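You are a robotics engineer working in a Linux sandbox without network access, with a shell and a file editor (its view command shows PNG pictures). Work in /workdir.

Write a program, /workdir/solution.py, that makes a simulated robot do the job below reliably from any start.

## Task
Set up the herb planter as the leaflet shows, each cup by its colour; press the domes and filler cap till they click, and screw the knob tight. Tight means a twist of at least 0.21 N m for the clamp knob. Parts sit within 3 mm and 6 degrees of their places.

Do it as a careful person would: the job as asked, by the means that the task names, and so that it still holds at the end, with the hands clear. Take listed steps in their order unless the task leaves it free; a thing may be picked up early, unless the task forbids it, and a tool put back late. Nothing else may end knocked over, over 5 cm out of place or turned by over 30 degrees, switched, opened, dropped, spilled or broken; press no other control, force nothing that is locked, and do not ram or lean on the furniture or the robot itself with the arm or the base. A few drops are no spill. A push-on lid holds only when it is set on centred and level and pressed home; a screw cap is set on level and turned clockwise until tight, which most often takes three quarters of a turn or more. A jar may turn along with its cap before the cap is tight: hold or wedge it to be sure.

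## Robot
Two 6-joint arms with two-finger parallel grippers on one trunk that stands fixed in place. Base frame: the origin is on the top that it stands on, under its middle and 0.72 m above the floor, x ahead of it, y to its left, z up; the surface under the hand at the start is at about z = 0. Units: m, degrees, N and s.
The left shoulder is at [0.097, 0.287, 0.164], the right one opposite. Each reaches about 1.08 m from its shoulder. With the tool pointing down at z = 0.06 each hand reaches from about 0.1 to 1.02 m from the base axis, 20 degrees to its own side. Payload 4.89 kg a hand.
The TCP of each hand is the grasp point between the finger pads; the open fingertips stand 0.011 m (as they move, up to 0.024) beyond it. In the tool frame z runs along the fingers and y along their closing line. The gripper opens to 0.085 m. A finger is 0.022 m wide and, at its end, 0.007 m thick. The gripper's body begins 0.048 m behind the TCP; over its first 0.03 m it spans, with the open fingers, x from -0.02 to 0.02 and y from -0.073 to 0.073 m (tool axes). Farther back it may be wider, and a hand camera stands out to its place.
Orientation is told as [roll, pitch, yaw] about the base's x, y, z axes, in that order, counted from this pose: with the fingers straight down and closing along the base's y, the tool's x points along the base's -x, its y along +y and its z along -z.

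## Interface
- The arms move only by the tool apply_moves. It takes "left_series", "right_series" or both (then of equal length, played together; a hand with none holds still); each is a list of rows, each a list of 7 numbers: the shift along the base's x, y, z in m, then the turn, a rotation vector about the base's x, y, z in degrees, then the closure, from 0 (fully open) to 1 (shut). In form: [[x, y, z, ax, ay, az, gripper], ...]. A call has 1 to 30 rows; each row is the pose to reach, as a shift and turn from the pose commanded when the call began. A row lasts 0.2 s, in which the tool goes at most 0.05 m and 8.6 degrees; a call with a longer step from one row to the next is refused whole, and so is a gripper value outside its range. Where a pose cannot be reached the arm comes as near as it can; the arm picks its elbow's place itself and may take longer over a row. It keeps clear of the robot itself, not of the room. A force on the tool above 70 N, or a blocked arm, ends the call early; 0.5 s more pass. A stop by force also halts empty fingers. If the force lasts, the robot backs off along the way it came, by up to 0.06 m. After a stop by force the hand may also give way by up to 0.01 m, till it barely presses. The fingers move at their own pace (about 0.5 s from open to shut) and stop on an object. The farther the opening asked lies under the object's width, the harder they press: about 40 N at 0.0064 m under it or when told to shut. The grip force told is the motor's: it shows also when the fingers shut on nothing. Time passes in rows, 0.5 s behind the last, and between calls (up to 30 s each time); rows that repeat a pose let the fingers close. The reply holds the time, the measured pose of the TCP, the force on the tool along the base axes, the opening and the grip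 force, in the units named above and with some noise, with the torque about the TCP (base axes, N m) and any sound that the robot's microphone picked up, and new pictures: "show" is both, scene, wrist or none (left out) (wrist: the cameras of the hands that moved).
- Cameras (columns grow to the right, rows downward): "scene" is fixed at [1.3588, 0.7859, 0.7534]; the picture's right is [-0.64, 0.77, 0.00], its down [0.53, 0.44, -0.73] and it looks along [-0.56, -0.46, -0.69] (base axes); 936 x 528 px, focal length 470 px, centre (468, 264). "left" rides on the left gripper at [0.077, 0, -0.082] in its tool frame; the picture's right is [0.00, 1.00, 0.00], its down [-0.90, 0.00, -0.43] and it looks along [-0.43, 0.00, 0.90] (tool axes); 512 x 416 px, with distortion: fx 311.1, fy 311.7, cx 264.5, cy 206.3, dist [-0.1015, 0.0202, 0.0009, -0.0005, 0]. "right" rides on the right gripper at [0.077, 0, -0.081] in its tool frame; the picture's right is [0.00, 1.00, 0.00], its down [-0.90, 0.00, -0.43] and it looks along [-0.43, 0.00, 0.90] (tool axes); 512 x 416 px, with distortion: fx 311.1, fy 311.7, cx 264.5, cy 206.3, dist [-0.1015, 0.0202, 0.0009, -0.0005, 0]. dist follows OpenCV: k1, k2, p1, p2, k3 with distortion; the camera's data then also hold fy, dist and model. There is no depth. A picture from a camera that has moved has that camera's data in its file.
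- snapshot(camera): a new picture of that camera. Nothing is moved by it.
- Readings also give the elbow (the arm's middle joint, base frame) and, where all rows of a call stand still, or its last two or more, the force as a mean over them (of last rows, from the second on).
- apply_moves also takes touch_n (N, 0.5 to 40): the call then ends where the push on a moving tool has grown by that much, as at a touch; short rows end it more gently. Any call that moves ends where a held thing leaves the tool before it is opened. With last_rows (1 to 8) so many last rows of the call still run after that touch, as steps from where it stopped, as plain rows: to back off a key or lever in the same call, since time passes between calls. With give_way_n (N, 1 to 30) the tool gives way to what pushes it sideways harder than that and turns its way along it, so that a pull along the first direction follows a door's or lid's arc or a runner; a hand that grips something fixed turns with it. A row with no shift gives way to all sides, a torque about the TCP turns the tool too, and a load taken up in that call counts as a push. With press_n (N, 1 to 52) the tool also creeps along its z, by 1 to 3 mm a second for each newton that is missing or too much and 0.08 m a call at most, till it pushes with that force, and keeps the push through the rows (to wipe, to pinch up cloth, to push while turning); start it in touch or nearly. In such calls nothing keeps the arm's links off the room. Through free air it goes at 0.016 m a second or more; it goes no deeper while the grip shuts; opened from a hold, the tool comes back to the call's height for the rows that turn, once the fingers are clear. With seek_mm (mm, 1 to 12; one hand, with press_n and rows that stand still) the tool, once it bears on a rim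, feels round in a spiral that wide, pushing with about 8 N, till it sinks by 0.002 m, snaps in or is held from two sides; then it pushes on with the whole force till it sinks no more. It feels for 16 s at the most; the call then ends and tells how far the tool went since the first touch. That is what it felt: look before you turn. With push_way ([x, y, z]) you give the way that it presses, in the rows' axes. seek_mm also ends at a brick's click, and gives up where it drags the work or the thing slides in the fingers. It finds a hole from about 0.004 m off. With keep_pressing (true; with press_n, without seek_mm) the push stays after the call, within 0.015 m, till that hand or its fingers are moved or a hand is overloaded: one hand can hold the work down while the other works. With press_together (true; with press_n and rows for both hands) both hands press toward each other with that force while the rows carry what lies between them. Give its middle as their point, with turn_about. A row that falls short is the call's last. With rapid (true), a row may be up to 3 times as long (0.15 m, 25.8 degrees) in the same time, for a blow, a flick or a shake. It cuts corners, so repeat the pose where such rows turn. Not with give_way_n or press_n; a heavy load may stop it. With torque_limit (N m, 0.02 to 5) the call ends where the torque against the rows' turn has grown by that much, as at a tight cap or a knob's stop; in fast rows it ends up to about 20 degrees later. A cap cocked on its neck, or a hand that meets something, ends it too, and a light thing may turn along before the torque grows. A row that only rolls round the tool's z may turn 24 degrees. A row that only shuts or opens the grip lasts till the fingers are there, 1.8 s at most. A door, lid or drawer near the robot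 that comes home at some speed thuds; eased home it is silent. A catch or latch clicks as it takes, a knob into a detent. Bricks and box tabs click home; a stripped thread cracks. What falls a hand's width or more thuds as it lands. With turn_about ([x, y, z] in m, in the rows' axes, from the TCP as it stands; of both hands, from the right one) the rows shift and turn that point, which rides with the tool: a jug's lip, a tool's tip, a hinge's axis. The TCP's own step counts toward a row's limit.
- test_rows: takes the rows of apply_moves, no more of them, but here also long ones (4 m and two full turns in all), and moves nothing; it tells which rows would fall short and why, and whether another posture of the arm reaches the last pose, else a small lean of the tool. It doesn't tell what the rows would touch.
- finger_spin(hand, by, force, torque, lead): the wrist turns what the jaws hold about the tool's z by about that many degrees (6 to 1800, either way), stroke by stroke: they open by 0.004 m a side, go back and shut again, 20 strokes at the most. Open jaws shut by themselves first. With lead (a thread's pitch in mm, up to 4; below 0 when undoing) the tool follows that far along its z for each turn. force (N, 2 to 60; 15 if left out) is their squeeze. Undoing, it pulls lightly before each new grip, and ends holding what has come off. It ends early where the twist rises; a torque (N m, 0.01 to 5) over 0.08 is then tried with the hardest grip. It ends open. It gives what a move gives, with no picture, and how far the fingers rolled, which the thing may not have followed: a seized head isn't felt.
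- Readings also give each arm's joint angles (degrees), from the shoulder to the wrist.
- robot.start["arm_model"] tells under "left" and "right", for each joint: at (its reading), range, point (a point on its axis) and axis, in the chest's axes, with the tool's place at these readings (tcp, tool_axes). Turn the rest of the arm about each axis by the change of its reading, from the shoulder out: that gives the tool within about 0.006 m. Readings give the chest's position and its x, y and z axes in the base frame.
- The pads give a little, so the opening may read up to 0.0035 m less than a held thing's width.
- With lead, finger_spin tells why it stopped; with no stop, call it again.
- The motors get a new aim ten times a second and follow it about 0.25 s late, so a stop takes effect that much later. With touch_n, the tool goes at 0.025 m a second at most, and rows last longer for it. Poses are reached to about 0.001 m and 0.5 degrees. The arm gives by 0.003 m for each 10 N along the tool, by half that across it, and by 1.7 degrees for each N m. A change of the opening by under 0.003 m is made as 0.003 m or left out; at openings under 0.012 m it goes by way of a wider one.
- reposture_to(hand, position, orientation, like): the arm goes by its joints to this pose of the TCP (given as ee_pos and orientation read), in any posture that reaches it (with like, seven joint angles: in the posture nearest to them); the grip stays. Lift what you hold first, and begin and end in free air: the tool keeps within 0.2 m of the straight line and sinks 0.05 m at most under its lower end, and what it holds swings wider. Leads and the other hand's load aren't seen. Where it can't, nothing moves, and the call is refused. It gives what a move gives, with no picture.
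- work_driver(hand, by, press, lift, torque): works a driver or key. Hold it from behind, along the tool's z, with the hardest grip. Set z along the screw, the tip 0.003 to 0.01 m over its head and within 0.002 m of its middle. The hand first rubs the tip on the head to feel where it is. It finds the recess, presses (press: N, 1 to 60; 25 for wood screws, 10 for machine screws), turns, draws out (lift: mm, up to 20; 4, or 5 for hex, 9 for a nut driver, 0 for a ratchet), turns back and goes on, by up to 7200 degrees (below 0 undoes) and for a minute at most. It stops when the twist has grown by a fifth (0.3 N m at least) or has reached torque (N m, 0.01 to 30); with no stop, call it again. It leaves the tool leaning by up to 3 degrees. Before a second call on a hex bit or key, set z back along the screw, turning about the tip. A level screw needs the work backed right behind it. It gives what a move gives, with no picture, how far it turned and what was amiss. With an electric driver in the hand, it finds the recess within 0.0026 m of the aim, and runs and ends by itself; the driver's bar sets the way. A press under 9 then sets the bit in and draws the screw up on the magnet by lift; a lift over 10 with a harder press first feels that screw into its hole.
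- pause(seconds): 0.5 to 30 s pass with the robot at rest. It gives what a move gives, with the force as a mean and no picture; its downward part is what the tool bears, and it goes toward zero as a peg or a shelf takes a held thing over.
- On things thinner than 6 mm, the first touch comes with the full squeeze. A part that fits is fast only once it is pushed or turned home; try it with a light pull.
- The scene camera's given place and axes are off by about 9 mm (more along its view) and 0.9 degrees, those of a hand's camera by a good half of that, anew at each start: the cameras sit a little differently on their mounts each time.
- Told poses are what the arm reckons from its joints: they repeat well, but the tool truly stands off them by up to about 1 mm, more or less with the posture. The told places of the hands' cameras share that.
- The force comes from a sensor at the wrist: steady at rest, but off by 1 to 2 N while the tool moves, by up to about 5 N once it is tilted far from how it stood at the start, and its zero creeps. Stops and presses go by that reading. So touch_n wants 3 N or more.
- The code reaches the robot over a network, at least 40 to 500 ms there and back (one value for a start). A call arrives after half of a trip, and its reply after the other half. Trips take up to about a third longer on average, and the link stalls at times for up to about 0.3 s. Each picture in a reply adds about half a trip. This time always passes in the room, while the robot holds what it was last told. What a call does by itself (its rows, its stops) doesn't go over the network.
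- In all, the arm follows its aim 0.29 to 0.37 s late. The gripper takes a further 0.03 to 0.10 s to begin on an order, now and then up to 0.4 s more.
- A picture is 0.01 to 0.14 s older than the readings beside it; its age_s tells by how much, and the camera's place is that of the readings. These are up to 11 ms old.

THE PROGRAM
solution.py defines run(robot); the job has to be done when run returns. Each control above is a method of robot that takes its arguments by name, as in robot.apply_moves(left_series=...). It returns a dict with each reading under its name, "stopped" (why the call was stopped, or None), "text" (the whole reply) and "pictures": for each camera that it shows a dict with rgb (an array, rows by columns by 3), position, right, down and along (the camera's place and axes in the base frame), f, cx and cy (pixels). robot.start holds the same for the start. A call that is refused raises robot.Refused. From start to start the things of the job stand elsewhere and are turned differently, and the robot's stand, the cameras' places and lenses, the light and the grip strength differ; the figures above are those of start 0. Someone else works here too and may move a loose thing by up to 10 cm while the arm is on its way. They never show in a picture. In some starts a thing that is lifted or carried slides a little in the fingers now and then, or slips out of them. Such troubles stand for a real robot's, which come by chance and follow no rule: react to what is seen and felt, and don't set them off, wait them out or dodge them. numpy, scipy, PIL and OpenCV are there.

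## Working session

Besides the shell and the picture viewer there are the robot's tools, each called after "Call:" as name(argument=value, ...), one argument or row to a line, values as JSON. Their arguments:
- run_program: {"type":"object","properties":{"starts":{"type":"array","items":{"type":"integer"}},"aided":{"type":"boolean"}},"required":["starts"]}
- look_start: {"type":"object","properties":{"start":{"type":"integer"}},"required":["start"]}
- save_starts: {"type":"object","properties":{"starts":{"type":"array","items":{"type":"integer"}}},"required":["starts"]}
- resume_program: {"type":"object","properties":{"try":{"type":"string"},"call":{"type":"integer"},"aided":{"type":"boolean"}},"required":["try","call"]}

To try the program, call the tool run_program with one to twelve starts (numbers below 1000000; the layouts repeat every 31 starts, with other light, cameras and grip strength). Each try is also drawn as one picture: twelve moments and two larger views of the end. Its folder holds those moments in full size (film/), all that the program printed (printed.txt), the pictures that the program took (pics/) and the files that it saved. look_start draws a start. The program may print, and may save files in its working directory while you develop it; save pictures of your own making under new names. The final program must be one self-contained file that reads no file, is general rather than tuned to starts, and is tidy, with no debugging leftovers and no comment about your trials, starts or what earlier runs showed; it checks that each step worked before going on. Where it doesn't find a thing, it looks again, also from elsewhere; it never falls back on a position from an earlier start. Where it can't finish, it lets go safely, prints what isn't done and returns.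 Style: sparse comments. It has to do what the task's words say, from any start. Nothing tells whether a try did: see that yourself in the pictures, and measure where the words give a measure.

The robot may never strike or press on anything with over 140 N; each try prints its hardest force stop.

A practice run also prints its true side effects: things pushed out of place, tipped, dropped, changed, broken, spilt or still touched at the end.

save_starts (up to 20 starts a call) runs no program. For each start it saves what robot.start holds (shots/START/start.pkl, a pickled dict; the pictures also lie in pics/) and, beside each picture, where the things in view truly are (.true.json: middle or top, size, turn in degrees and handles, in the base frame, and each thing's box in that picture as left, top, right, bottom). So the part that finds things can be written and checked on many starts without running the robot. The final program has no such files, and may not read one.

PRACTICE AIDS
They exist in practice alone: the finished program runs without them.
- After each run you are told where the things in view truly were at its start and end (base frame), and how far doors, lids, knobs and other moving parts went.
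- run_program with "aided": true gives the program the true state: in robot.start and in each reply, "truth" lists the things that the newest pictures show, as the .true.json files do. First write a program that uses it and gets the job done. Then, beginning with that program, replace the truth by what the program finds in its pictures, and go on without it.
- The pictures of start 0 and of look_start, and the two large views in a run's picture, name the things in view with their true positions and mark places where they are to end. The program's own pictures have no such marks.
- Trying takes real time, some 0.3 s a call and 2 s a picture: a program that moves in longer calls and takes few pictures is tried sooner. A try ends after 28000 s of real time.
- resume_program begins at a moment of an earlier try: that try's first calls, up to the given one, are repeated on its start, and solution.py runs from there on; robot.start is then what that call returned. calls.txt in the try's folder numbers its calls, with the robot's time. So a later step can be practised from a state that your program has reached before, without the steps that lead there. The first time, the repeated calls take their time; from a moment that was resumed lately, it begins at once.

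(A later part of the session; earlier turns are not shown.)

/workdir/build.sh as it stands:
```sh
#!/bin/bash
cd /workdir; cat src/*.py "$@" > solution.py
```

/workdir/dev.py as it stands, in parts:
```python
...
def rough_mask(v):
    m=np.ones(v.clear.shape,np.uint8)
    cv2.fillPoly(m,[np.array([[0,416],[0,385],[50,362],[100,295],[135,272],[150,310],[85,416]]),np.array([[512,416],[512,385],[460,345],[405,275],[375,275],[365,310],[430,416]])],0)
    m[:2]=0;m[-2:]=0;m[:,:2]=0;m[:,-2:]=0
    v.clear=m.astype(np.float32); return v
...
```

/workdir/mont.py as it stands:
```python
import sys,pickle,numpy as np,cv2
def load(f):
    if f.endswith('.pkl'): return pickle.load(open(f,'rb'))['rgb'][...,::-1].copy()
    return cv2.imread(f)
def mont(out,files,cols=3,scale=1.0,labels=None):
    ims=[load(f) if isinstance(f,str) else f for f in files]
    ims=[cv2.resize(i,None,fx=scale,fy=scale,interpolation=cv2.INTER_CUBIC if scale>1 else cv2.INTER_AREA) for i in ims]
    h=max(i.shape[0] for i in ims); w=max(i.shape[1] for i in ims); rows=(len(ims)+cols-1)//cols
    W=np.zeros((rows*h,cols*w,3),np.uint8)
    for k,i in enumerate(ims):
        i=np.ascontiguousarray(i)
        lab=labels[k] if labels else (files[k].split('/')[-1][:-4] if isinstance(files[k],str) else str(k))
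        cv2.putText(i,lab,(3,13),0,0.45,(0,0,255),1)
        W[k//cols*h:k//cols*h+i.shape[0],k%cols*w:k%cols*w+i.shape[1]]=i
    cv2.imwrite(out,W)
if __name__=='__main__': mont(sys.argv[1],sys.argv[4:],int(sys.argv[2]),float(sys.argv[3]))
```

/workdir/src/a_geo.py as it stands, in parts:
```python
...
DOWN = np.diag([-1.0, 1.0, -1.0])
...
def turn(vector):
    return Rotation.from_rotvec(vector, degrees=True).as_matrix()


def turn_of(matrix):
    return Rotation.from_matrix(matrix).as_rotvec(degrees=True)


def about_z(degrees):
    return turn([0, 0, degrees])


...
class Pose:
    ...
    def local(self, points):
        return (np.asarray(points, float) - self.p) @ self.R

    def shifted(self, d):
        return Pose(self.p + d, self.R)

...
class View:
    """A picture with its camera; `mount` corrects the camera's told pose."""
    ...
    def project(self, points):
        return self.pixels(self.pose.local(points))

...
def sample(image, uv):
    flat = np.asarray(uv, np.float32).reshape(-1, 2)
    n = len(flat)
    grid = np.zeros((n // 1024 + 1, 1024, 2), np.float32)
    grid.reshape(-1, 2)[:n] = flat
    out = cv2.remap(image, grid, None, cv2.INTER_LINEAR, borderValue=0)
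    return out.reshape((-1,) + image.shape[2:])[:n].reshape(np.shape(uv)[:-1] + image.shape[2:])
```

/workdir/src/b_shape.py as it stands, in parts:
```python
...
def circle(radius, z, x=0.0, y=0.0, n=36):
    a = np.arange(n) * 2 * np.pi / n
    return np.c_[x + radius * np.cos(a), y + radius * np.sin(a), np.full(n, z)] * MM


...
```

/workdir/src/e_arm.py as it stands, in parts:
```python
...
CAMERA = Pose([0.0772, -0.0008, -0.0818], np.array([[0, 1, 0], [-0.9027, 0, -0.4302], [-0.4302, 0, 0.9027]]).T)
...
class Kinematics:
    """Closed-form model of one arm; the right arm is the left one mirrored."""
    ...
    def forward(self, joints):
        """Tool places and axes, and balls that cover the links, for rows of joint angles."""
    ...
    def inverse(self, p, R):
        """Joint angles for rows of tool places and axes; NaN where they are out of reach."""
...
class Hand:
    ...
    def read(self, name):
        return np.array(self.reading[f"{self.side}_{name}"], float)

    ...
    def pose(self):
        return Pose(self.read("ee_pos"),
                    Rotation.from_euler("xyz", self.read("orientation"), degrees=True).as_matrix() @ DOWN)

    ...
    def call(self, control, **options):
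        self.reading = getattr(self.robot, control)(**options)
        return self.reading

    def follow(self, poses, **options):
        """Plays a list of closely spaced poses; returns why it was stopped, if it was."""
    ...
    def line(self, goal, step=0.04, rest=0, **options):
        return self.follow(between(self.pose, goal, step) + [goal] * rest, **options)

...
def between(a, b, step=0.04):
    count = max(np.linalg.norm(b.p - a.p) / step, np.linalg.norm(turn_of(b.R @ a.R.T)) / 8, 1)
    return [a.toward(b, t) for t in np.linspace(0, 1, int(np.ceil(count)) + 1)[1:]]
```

View /workdir/v/m007.png

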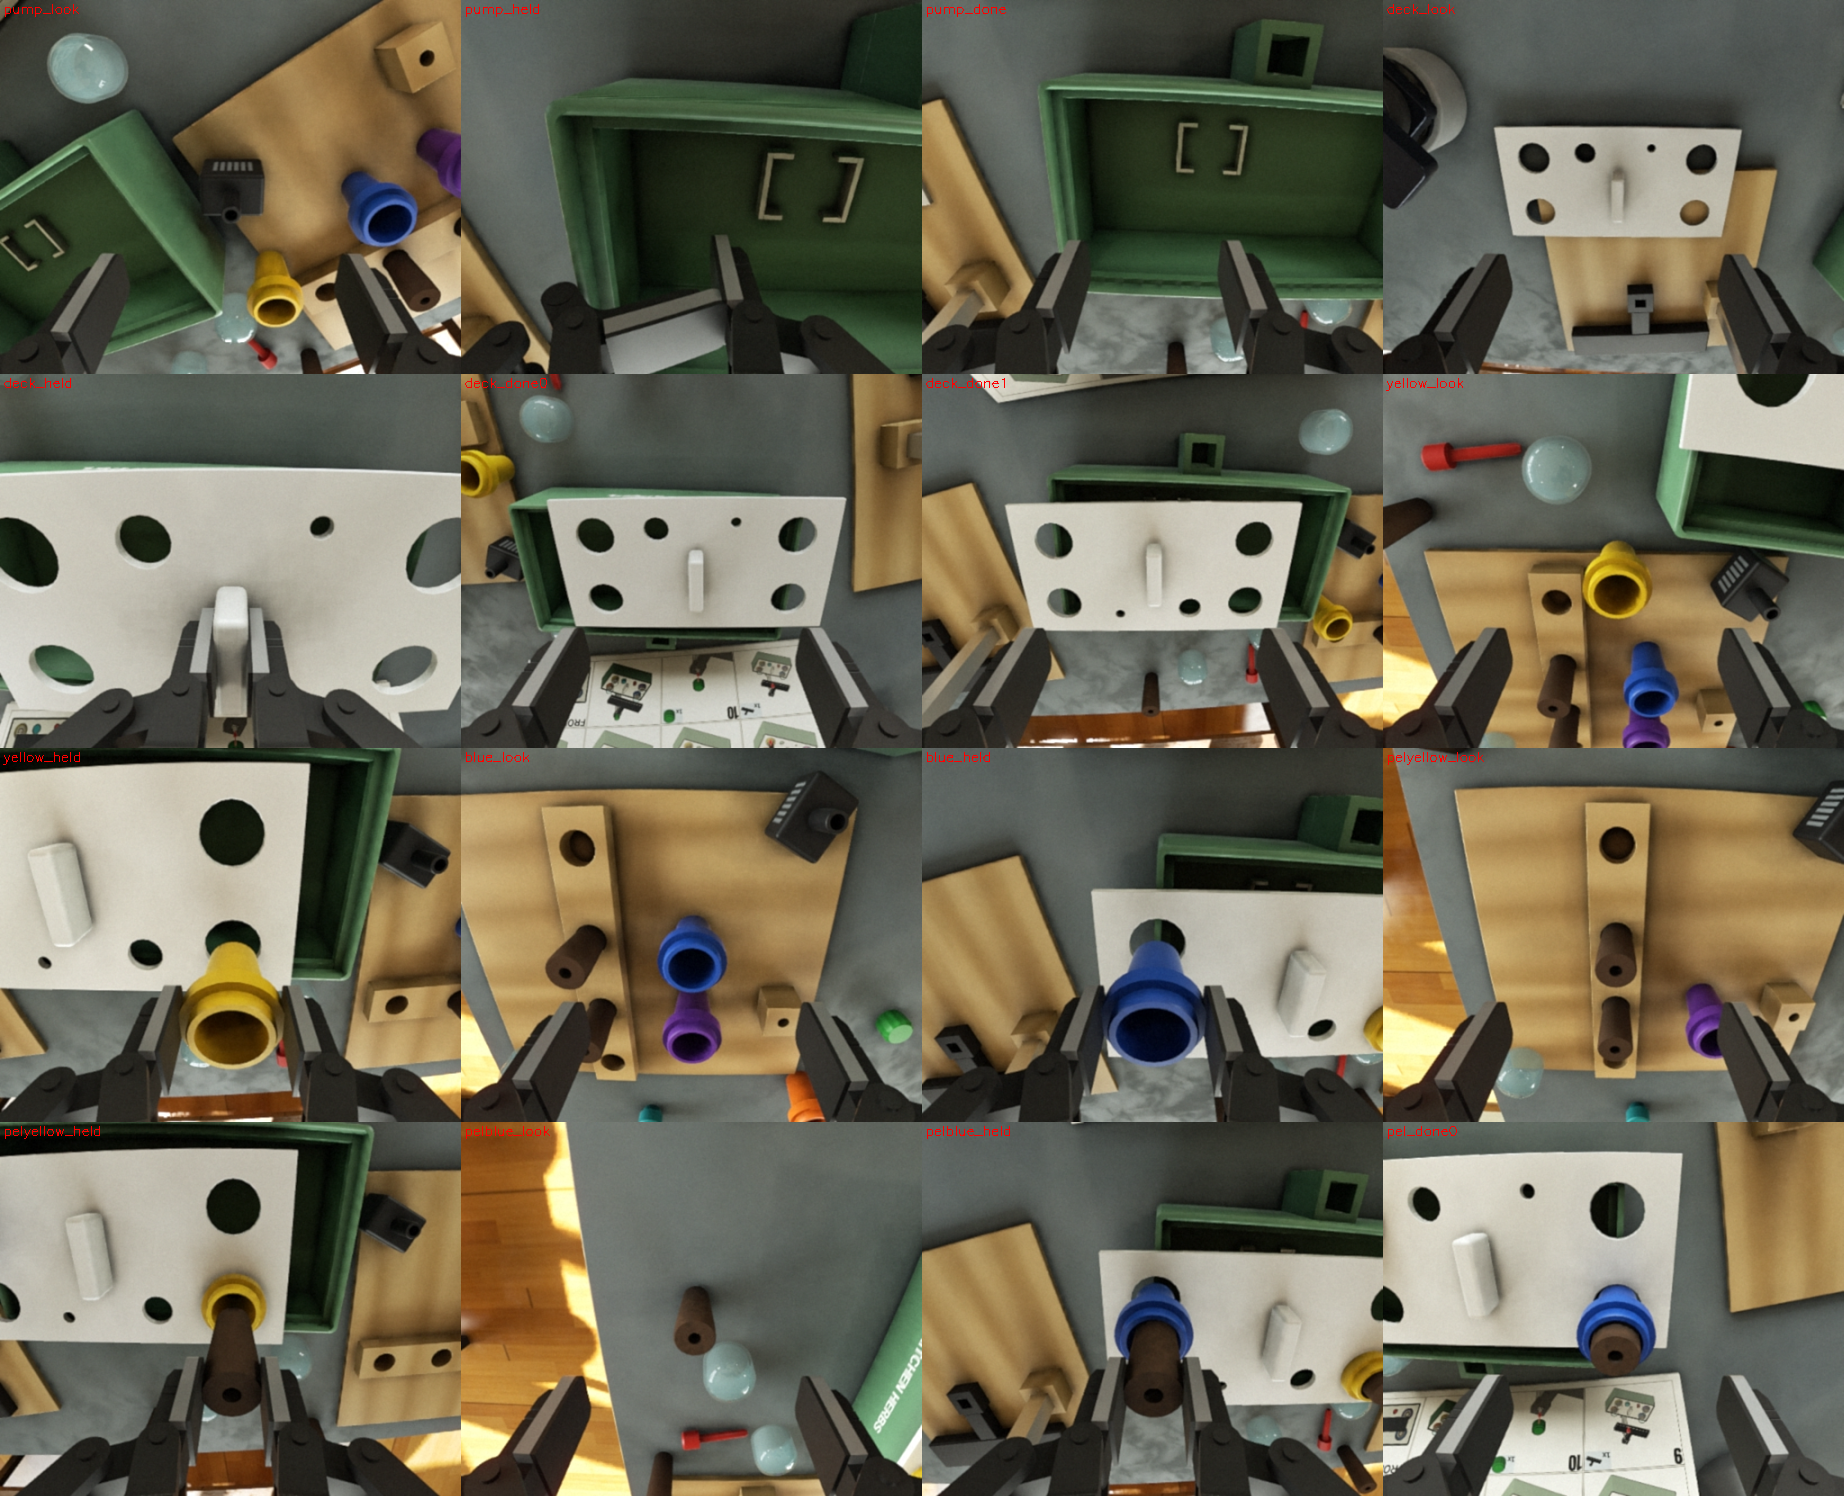

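```bash
cd /workdir; cat > v/t.py <<'E'
import pickle,json,numpy as np,glob
np.set_printoptions(precision=3,suppress=True,linewidth=200)
t=json.load(open(glob.glob('shots/0/**/*scene.true.json',recursive=True)[0]))
print(json.dumps(t)[:1800])
for s in range(31):
    d=pickle.load(open(f'shots/{s}/start.pkl','rb'))
    print(s,np.array(d['left_ee_pos']),np.array(d['left_orientation']),np.array(d['right_ee_pos']),np.array(d['arm_model']['left']['point'][0]),np.array(d['chest position']), np.array(d['pictures']['scene']['position']))
print([k for k in d])
E
python v/t.py
```

```text
{"time_s": 0.0, "things": [{"name": "planter tank", "centre": [0.583, 0.348, 0.04], "size": [0.26, 0.174, 0.08], "yaw": 46.0, "tilt": 0, "foot_top_z": [0.0, 0.08], "box": [484, 181, 566, 279]}, {"name": "water pump", "centre": [1.01, 0.69, 0.029], "size": [0.044, 0.032, 0.058], "yaw": -10.0, "tilt": 0, "foot_top_z": [0.0, 0.058], "box": [539, 439, 573, 479]}, {"name": "planter deck", "centre": [0.365, 0.098, 0.023], "size": [0.25, 0.13, 0.03], "yaw": 52.0, "tilt": 0, "foot_top_z": [0.008, 0.038], "box": [474, 141, 530, 186]}, {"name": "purple pod cup", "centre": [0.888, 0.524, 0.036], "size": [0.044, 0.044, 0.056], "yaw": 45.0, "tilt": 0, "foot_top_z": [0.008, 0.064], "box": [503, 331, 528, 362]}, {"name": "seed pellet", "centre": [0.893, 0.307, 0.039], "size": [0.026, 0.026, 0.062], "yaw": 89.0, "tilt": 0, "foot_top_z": [0.008, 0.07], "box": [419, 279, 432, 307]}, {"name": "yellow pod cup", "centre": [0.782, 0.444, 0.036], "size": [0.044, 0.044, 0.056], "yaw": -34.0, "tilt": 0, "foot_top_z": [0.008, 0.064], "box": [502, 279, 524, 306]}, {"name": "seed pellet", "centre": [0.895, 0.423, 0.039], "size": [0.026, 0.026, 0.062], "yaw": 45.0, "tilt": 0, "foot_top_z": [0.008, 0.07], "box": [463, 307,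 477, 332]}, {"name": "orange pod cup", "centre": [1.055, 0.546, 0.018], "size": [0.044, 0.044, 0.056], "yaw": -41.0, "tilt": 78, "foot_top_z": [-0.014, 0.05], "box": [454, 406, 482, 446]}, {"name": "seed pellet", "centre": [0.941, 0.47, 0.039], "size": [0.026, 0.026, 0.062], "yaw": 45.0, "tilt": 0, "foot_top_z": [0.008, 0.07], "box": [467, 334, 481, 360]}, {"name": "blue pod cup", "centre": [0.841, 0.477, 0.036], "size": [0.044, 0.044, 0.056], "yaw": 45.0, "tilt": 0, "foot_top_z": [0.008, 0.064], "box": [498, 304, 521, 334]}, {"name": "seed pellet", "centre": [0.884, 0.243, 0.031]
0 [0.461 0.39  0.33 ] [ 0.1  0.  -0.4] [ 0.56  -0.036  0.351] [0.06 0.42 0.  ] [-0.     0.     0.164] [1.359 0.786 0.753]
1 [0.472 0.459 0.294] [ 0.  -0.1  0. ] [0.474 0.002 0.281] [0.06 0.42 0.  ] [-0.     0.     0.164] [1.264 0.367 0.947]
2 [0.411 0.455 0.339] [ 0.  -0.2  0. ] [0.388 0.025 0.358] [0.06 0.42 0.  ] [-0.    -0.     0.164] [1.304 0.674 0.897]
3 [0.381 0.474 0.37 ] [0. 0. 0.] [0.389 0.002 0.356] [0.06 0.42 0.  ] [-0.    -0.     0.164] [1.537 0.29  1.216]
4 [0.374 0.462 0.367] [ 0.1 -0.1  0. ] [0.475 0.007 0.294] [0.06 0.42 0.  ] [-0.     0.     0.164] [1.48  0.293 1.274]
5 [0.529 0.497 0.344] [-0.1  0.   0. ] [0.387 0.028 0.329] [0.06 0.42 0.  ] [ 0.    -0.     0.164] [1.433 0.399 1.274]
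6 [0.526 0.581 0.264] [0. 0. 0.] [ 0.388 -0.015  0.362] [0.06 0.42 0.  ] [0.    0.    0.164] [1.252 0.411 0.955]
7 [0.535 0.592 0.328] [-0.1  0.   0.2] [0.388 0.017 0.336] [0.06 0.42 0.  ] [-0.     0.     0.164] [1.502 0.463 0.783]
8 [0.436 0.478 0.295] [ 0.  -0.1  0. ] [0.472 0.048 0.289] [0.06 0.42 0.  ] [ 0.    -0.     0.164] [1.209 0.575 1.017]
9 [0.484 0.51  0.329] [0. 0. 0.] [0.47  0.059 0.282] [0.06 0.42 0.  ] [ 0.    -0.     0.164] [1.467 0.54  0.759]
10 [0.436 0.525 0.362] [0. 0. 0.] [0.386 0.046 0.309] [0.06 0.42 0.  ] [-0.    -0.     0.164] [1.684 0.351 1.08 ]
11 [0.432 0.482 0.28 ] [ 0.2 -0.1 -0.1] [ 0.388 -0.008  0.358] [0.06 0.42 0.  ] [-0.    -0.     0.164] [ 0.614 -0.465  0.869]
12 [0.427 0.466 0.326] [ 0.   0.  -0.1] [0.475 0.005 0.277] [0.06 0.42 0.  ] [ 0.    -0.     0.164] [1.589 0.69  1.05 ]
13 [0.537 0.573 0.262] [0. 0. 0.] [ 0.474 -0.029  0.359] [0.06 0.42 0.  ] [-0.     0.     0.164] [ 0.765 -0.397  0.952]
14 [0.519 0.594 0.326] [0.1 0.1 0. ] [0.383 0.063 0.33 ] [0.06 0.42 0.  ] [-0.     0.     0.164] [1.496 0.336 1.215]
15 [0.334 0.493 0.343] [0. 0. 0.] [0.387 0.025 0.329] [0.06 0.42 0.  ] [0.    0.    0.164] [1.308 0.819 0.687]
16 [0.436 0.488 0.351] [ 0.1 -0.1  0. ] [0.384 0.057 0.369] [0.06 0.42 0.  ] [-0.    -0.     0.164] [2.231 0.593 1.048]
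17 [0.502 0.519 0.315] [0. 0. 0.] [0.475 0.013 0.283] [0.06 0.42 0.  ] [0.    0.    0.164] [1.309 0.718 0.843]
18 [0.583 0.527 0.281] [0. 0. 0.] [0.474 0.018 0.32 ] [0.06 0.42 0.  ] [ 0.    -0.     0.164] [1.34  0.713 0.858]
19 [0.396 0.461 0.262] [ 0.   0.  -0.1] [0.388 0.024 0.326] [0.06 0.42 0.  ] [-0.    -0.     0.164] [1.355 0.409 0.908]
20 [0.518 0.614 0.315] [0. 0. 0.] [0.472 0.054 0.288] [0.06 0.42 0.  ] [-0.    -0.     0.164] [1.379 0.569 0.82 ]
21 [0.397 0.561 0.285] [0. 0. 0.] [0.384 0.056 0.286] [0.06 0.42 0.  ] [0.    0.    0.164] [1.531 0.375 1.186]
22 [0.405 0.547 0.359] [0. 0. 0.] [0.386 0.041 0.334] [0.06 0.42 0.  ] [-0.    -0.     0.164] [1.526 0.512 1.187]
23 [0.452 0.538 0.343] [0. 0. 0.] [0.466 0.092 0.271] [0.06 0.42 0.  ] [0.    0.    0.164] [1.322 0.654 0.921]
24 [0.474 0.504 0.277] [-0.1  0.  -0.1] [0.383 0.064 0.331] [0.06 0.42 0.  ] [-0.     0.     0.164] [1.277 0.63  0.876]
25 [0.445 0.433 0.268] [0. 0. 0.] [ 0.475 -0.012  0.281] [0.06 0.42 0.  ] [0.    0.    0.164] [1.299 0.541 0.915]
26 [0.53  0.53  0.364] [-0.1 -0.1  0. ] [0.561 0.007 0.317] [0.06 0.42 0.  ] [0.    0.    0.164] [1.421 0.529 0.753]
27 [0.473 0.542 0.282] [0. 0. 0.] [0.467 0.084 0.295] [0.06 0.42 0.  ] [-0.     0.     0.164] [1.383 0.628 0.843]
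28 [0.556 0.496 0.303] [-0.1  0.1  0.1] [ 0.561 -0.002  0.327] [0.06 0.42 0.  ] [-0.     0.     0.164] [1.355 0.593 0.882]
29 [0.379 0.481 0.287] [ 0.1 -0.1 -0.1] [0.386 0.047 0.301] [0.06 0.42 0.  ] [-0.    -0.     0.164] [ 0.798 -0.517  0.828]
30 [0.391 0.552 0.305] [0. 0. 0.] [0.388 0.026 0.359] [0.06 0.42 0.  ] [ 0.    -0.     0.164] [1.382 0.459 0.863]
['stopped', 'text', 'time_s', 'left_ee_pos', 'left_orientation', 'left_force', 'left_moment', 'left_gripper_width', 'left_gripper_force', 'left_joint angles', 'left_elbow', 'right_ee_pos', 'right_orientation', 'right_force', 'right_moment', 'right_gripper_width', 'right_gripper_force', 'right_joint angles', 'right_elbow', 'chest position', 'chest axes', 'pictures', 'arm_model']
```

```bash
cd /workdir; python mont.py v/m.png 3 0.68 $(for s in 0 3 7 11 13 17 19 20 24 26 28 30; do ls shots/$s/pics/*scene.png; done)
```

```text
(no output)
```

View /workdir/v/m.png

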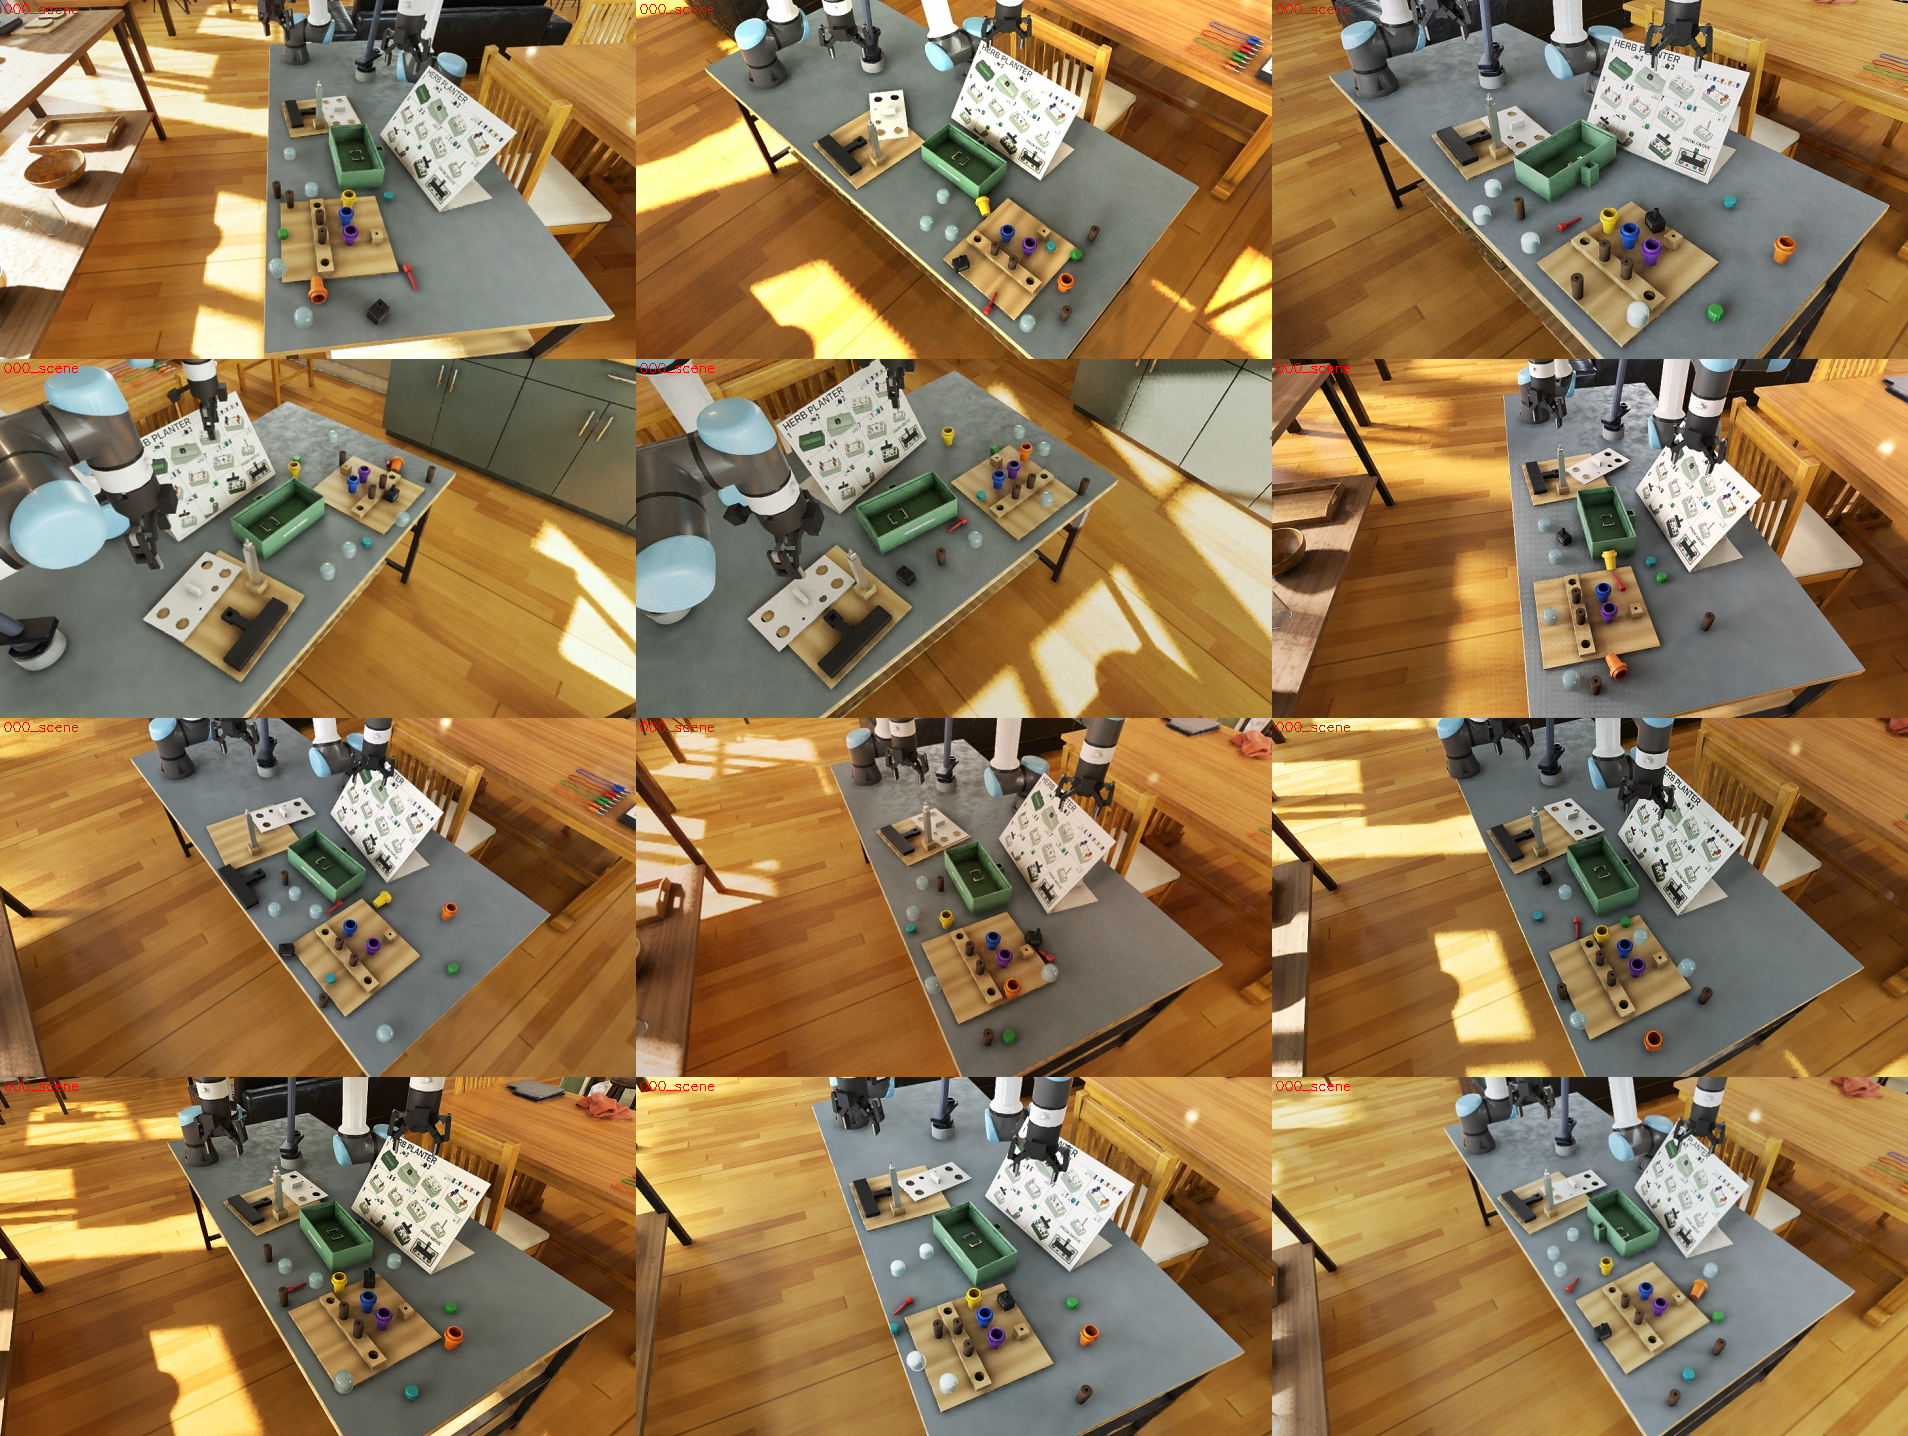

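```bash
cd /workdir; cat > sv.py <<'E'
SURVEY = [(12, 0.58, 0, 0), (20, 0.80, -25, 0), (6, 0.82, 0, -12), (-12, 0.82, 25, -12), (-16, 0.80, 95, 0),
          (-10, 0.78, 160, 0), (-36, 0.68, 125, 10), (-62, 0.58, 110, -10), (-76, 0.42, 40, -15), (-52, 0.38, -20, -15),
          (-26, 0.50, 0, -15), (-12, 0.58, -70, -10), (14, 0.80, -100, 0), (-4, 0.66, 0, -20)]
def survey_pose(base, bearing, radius, spin, lean):
    R = about_z(bearing + spin) @ turn([0, -lean, 0]) @ DOWN
    return Pose(base * [1, 1, 0] + about_z(bearing) @ [radius, 0, 0.34 if radius < 0.7 else 0.31], R)
E
cat > v/t.py <<'E'
exec(open('dev.py').read()); exec(open('sv.py').read())
st=pickle.load(open('shots/0/start.pkl','rb')); K=Kinematics(st,'left'); print(K.limits)
xs=np.arange(0,1.3,.004); ys=np.arange(1.0,-.3,-.004); P=np.stack([*np.meshgrid(xs,ys),np.zeros((len(ys),len(xs)))],-1)
cnt=np.zeros(P.shape[:2]); last=None
for s in SURVEY:
    T=survey_pose(K.base,*s); q=K.inverse(T.p,T.R)[0]; print(s,q.round(0), (T@CAMERA).axis)
    v=rough_mask(View(st['pictures']['left'])); v.told=T@CAMERA
    cnt+=(sample(v.clear,v.project(P))>.9)&(np.linalg.norm(P-v.pose.p,axis=-1)<.6)&(v.pose.local(P)[...,2]>.1)
im=cv2.applyColorMap((np.minimum(cnt,8)*31).astype(np.uint8),cv2.COLORMAP_JET); im=cv2.resize(im,None,fx=3,fy=3,interpolation=0)
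for s in range(31):
    for t in json.load(open(glob.glob(f'shots/{s}/**/*scene.true.json',recursive=True)[0]))['things']:
        x,y,_=t['centre']; cv2.circle(im,(int(x/.004*3),int((1-y)/.004*3)),3,(255,255,255),-1)
cv2.imwrite('v/m.png',im)
E
python v/t.py
```

```text
[[-168.  168.]
 [ -93.  110.]
 [   4.  162.]
 [ -64.  271.]
 [-168.  168.]
 [-173.  173.]]
(12, 0.58, 0, 0) [-25.  10.  80.  90.  90. -13.] [ 0.4208  0.0894 -0.9027]
(20, 0.8, -25, 0) [-30.  47.  29.  76.  90. -35.] [ 0.4286 -0.0375 -0.9027]
(6, 0.82, 0, -12) [nan nan nan nan nan nan] [ 0.2318  0.0244 -0.9724]
(-12, 0.82, 25, -12) [nan nan nan nan nan nan] [ 0.2271  0.0524 -0.9724]
(-16, 0.8, 95, 0) [ 6. 47. 29. 76. 90. 85.] [ 0.0821  0.4223 -0.9027]
(-10, 0.78, 160, 0) [  0.  42.  38.  80.  90. 150.] [-0.3726  0.2151 -0.9027]
(-36, 0.68, 125, 10) [ 28.  29.  54.  78.  99. 117.] [ 0.0101  0.5803 -0.8143]
(-62, 0.58, 110, -10) [44.  8. 83. 91. 80. 92.] [ 0.1786  0.1984 -0.9637]
(-76, 0.42, 40, -15) [55. -5. 94. 74. 85. 18.] [ 0.1472 -0.1069 -0.9833]
(-52, 0.38, -20, -15) [ 37. -10.  98.  76.  99. -34.] [ 0.0562 -0.173  -0.9833]
(-26, 0.5, 0, -15) [ 12.   8.  80.  73.  94. -13.] [ 0.1635 -0.0797 -0.9833]
(-12, 0.58, -70, -10) [  3.  12.  78.  88. 100. -79.] [ 0.0371 -0.2643 -0.9637]
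(14, 0.8, -100, 0) [ -24.   47.   29.   76.   90. -110.] [ 0.03   -0.4292 -0.9027]
(-4, 0.66, 0, -20) [ -6.  37.  38.  56.  94. -10.] [ 0.0953 -0.0067 -0.9954]
```

View /workdir/v/m.png

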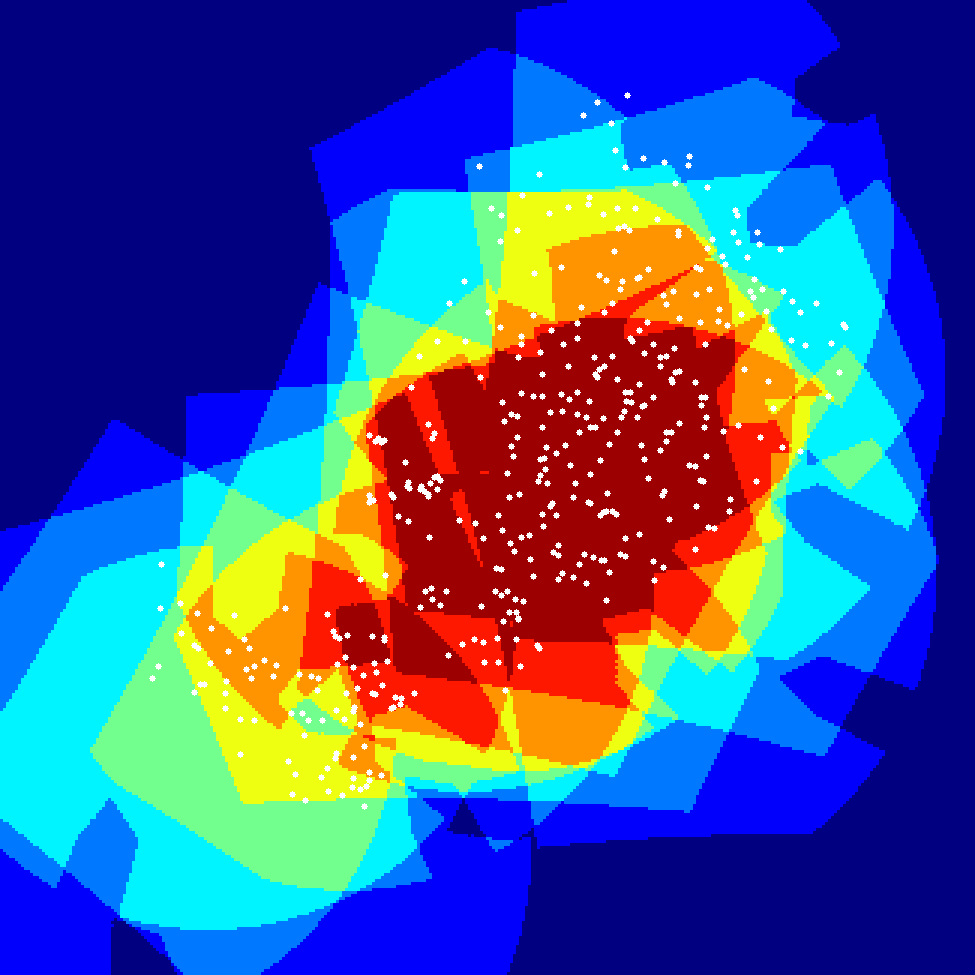

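```bash
cd /workdir; python - <<'E'
s=open('sv.py').read()
i=s.index('def survey_pose')
open('sv.py','w').write('''SURVEY = [(10, 0.58, 0, 0), (33, 0.72, 0, 0), (12, 0.80, 55, 0), (28, 0.88, 150, -25), (10, 0.88, 155, -25),
          (-10, 0.88, 150, -25), (-18, 0.76, 100, 0), (-36, 0.68, 125, 10), (-62, 0.58, 110, -10), (-76, 0.42, 40, -15),
          (-52, 0.38, -20, -15), (-26, 0.50, 0, -15), (-12, 0.58, -70, -10), (-2, 0.78, -10, 0)]
'''+s[i:])
E
python v/t.py
cat > exp2.py <<'E'
def run(robot):
    import pickle,time
    h=Hand(robot,'left'); r=Hand(robot,'right'); t0=time.time()
    h.line(Pose([*h.pose.p[:2],.36],h.pose.R))
    r.follow(between(r.pose,r.pose.shifted(Z*.05))+between(r.pose.shifted(Z*.05),Pose([.35,-.4,.4],DOWN)))
    pics=[]
    for s in SURVEY:
        T=survey_pose(h.arm.base,*s); q0,q1=h.joints,h.arm.inverse(T.p,T.R)[0]
        a=h.pose; n=int(max(np.linalg.norm(turn_of(T.R@a.R.T))/7,np.linalg.norm(T.p-a.p)/.04))+2
        p,R,_,_=h.arm.forward(np.linspace(q0,q1,n))
        rows=[[*map(float,pp-a.p),*map(float,turn_of(RR@a.R.T)),0.] for pp,RR in zip(p,R)][1:]
        h.call('apply_moves',left_series=rows+rows[-1:],show='wrist')
        pics.append(dict(h.reading['pictures']['left'],ee=h.pose.p,R=h.pose.R,w=h.width,t=h.reading['time_s']))
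        if h.reading['stopped']: print(s,h.reading['stopped'])
    pickle.dump(dict(pics=pics,start=robot.start),open('survey.pkl','wb'))
    print('t',h.reading['time_s'],'real',time.time()-t0,time.ctime(t0))
E
./build.sh sv.py exp2.py
```

```text
[[-168.  168.]
 [ -93.  110.]
 [   4.  162.]
 [ -64.  271.]
 [-168.  168.]
 [-173.  173.]]
(10, 0.58, 0, 0) [-23.  10.  80.  90.  90. -13.] [ 0.4237  0.0747 -0.9027]
(33, 0.72, 0, 0) [-44.  31.  56.  87.  90. -11.] [ 0.3608  0.2343 -0.9027]
(12, 0.8, 55, 0) [-22.  47.  29.  76.  90.  45.] [ 0.1681  0.396  -0.9027]
(28, 0.88, 150, -25) [-41.  44.  42. 105.  73. 139.] [-0.0084  0.0003 -0.9999]
(10, 0.88, 155, -25) [-23.  43.  43. 107.  75. 145.] [-0.0081  0.0022 -0.9999]
(-10, 0.88, 150, -25) [ -3.  44.  42. 105.  73. 139.] [-0.0064  0.0054 -0.9999]
(-18, 0.76, 100, 0) [ 8. 38. 45. 82. 90. 90.] [ 0.0599  0.426  -0.9027]
(-36, 0.68, 125, 10) [ 28.  29.  54.  78.  99. 117.] [ 0.0101  0.5803 -0.8143]
(-62, 0.58, 110, -10) [44.  8. 83. 91. 80. 92.] [ 0.1786  0.1984 -0.9637]
(-76, 0.42, 40, -15) [55. -5. 94. 74. 85. 18.] [ 0.1472 -0.1069 -0.9833]
(-52, 0.38, -20, -15) [ 37. -10.  98.  76.  99. -34.] [ 0.0562 -0.173  -0.9833]
(-26, 0.5, 0, -15) [ 12.   8.  80.  73.  94. -13.] [ 0.1635 -0.0797 -0.9833]
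(-12, 0.58, -70, -10) [  3.  12.  78.  88. 100. -79.] [ 0.0371 -0.2643 -0.9637]
(-2, 0.78, -10, 0) [ -8.  42.  38.  80.  90. -20.] [ 0.4208 -0.0894 -0.9027]
```

View /workdir/v/m.png

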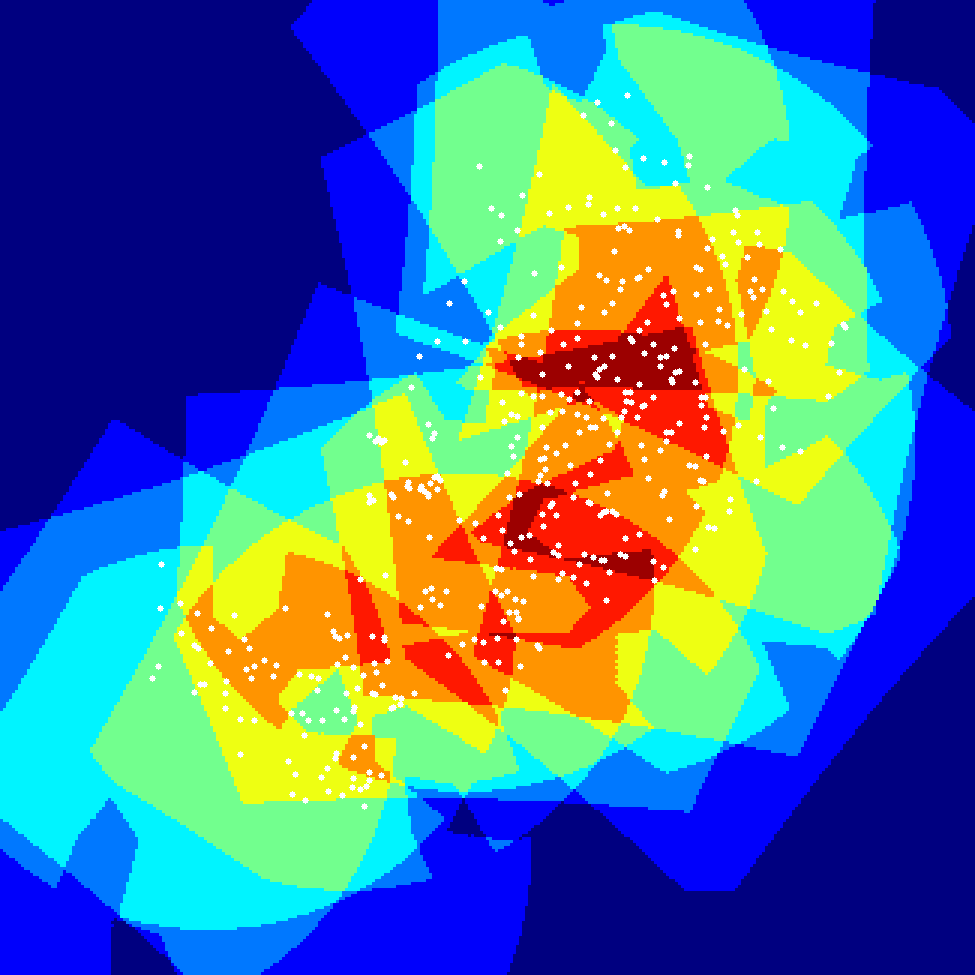

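```bash
cd /workdir; sed -i 's/(12, 0.80, 55, 0), (28, 0.88, 150, -25), (10, 0.88, 155, -25)/(12, 0.76, 55, 0), (28, 0.82, 150, -25), (10, 0.86, 155, -25)/' sv.py; python v/t.py | head -12; ./build.sh sv.py exp2.py
```

```text
[[-168.  168.]
 [ -93.  110.]
 [   4.  162.]
 [ -64.  271.]
 [-168.  168.]
 [-173.  173.]]
(10, 0.58, 0, 0) [-23.  10.  80.  90.  90. -13.] [ 0.4237  0.0747 -0.9027]
(33, 0.72, 0, 0) [-44.  31.  56.  87.  90. -11.] [ 0.3608  0.2343 -0.9027]
(12, 0.76, 55, 0) [-22.  38.  45.  82.  90.  45.] [ 0.1681  0.396  -0.9027]
(28, 0.82, 150, -25) [-43.  33.  60. 111.  73. 138.] [-0.0084  0.0003 -0.9999]
(10, 0.86, 155, -25) [-23.  40.  50. 110.  75. 144.] [-0.0081  0.0022 -0.9999]
(-10, 0.88, 150, -25) [ -3.  44.  42. 105.  73. 139.] [-0.0064  0.0054 -0.9999]
```

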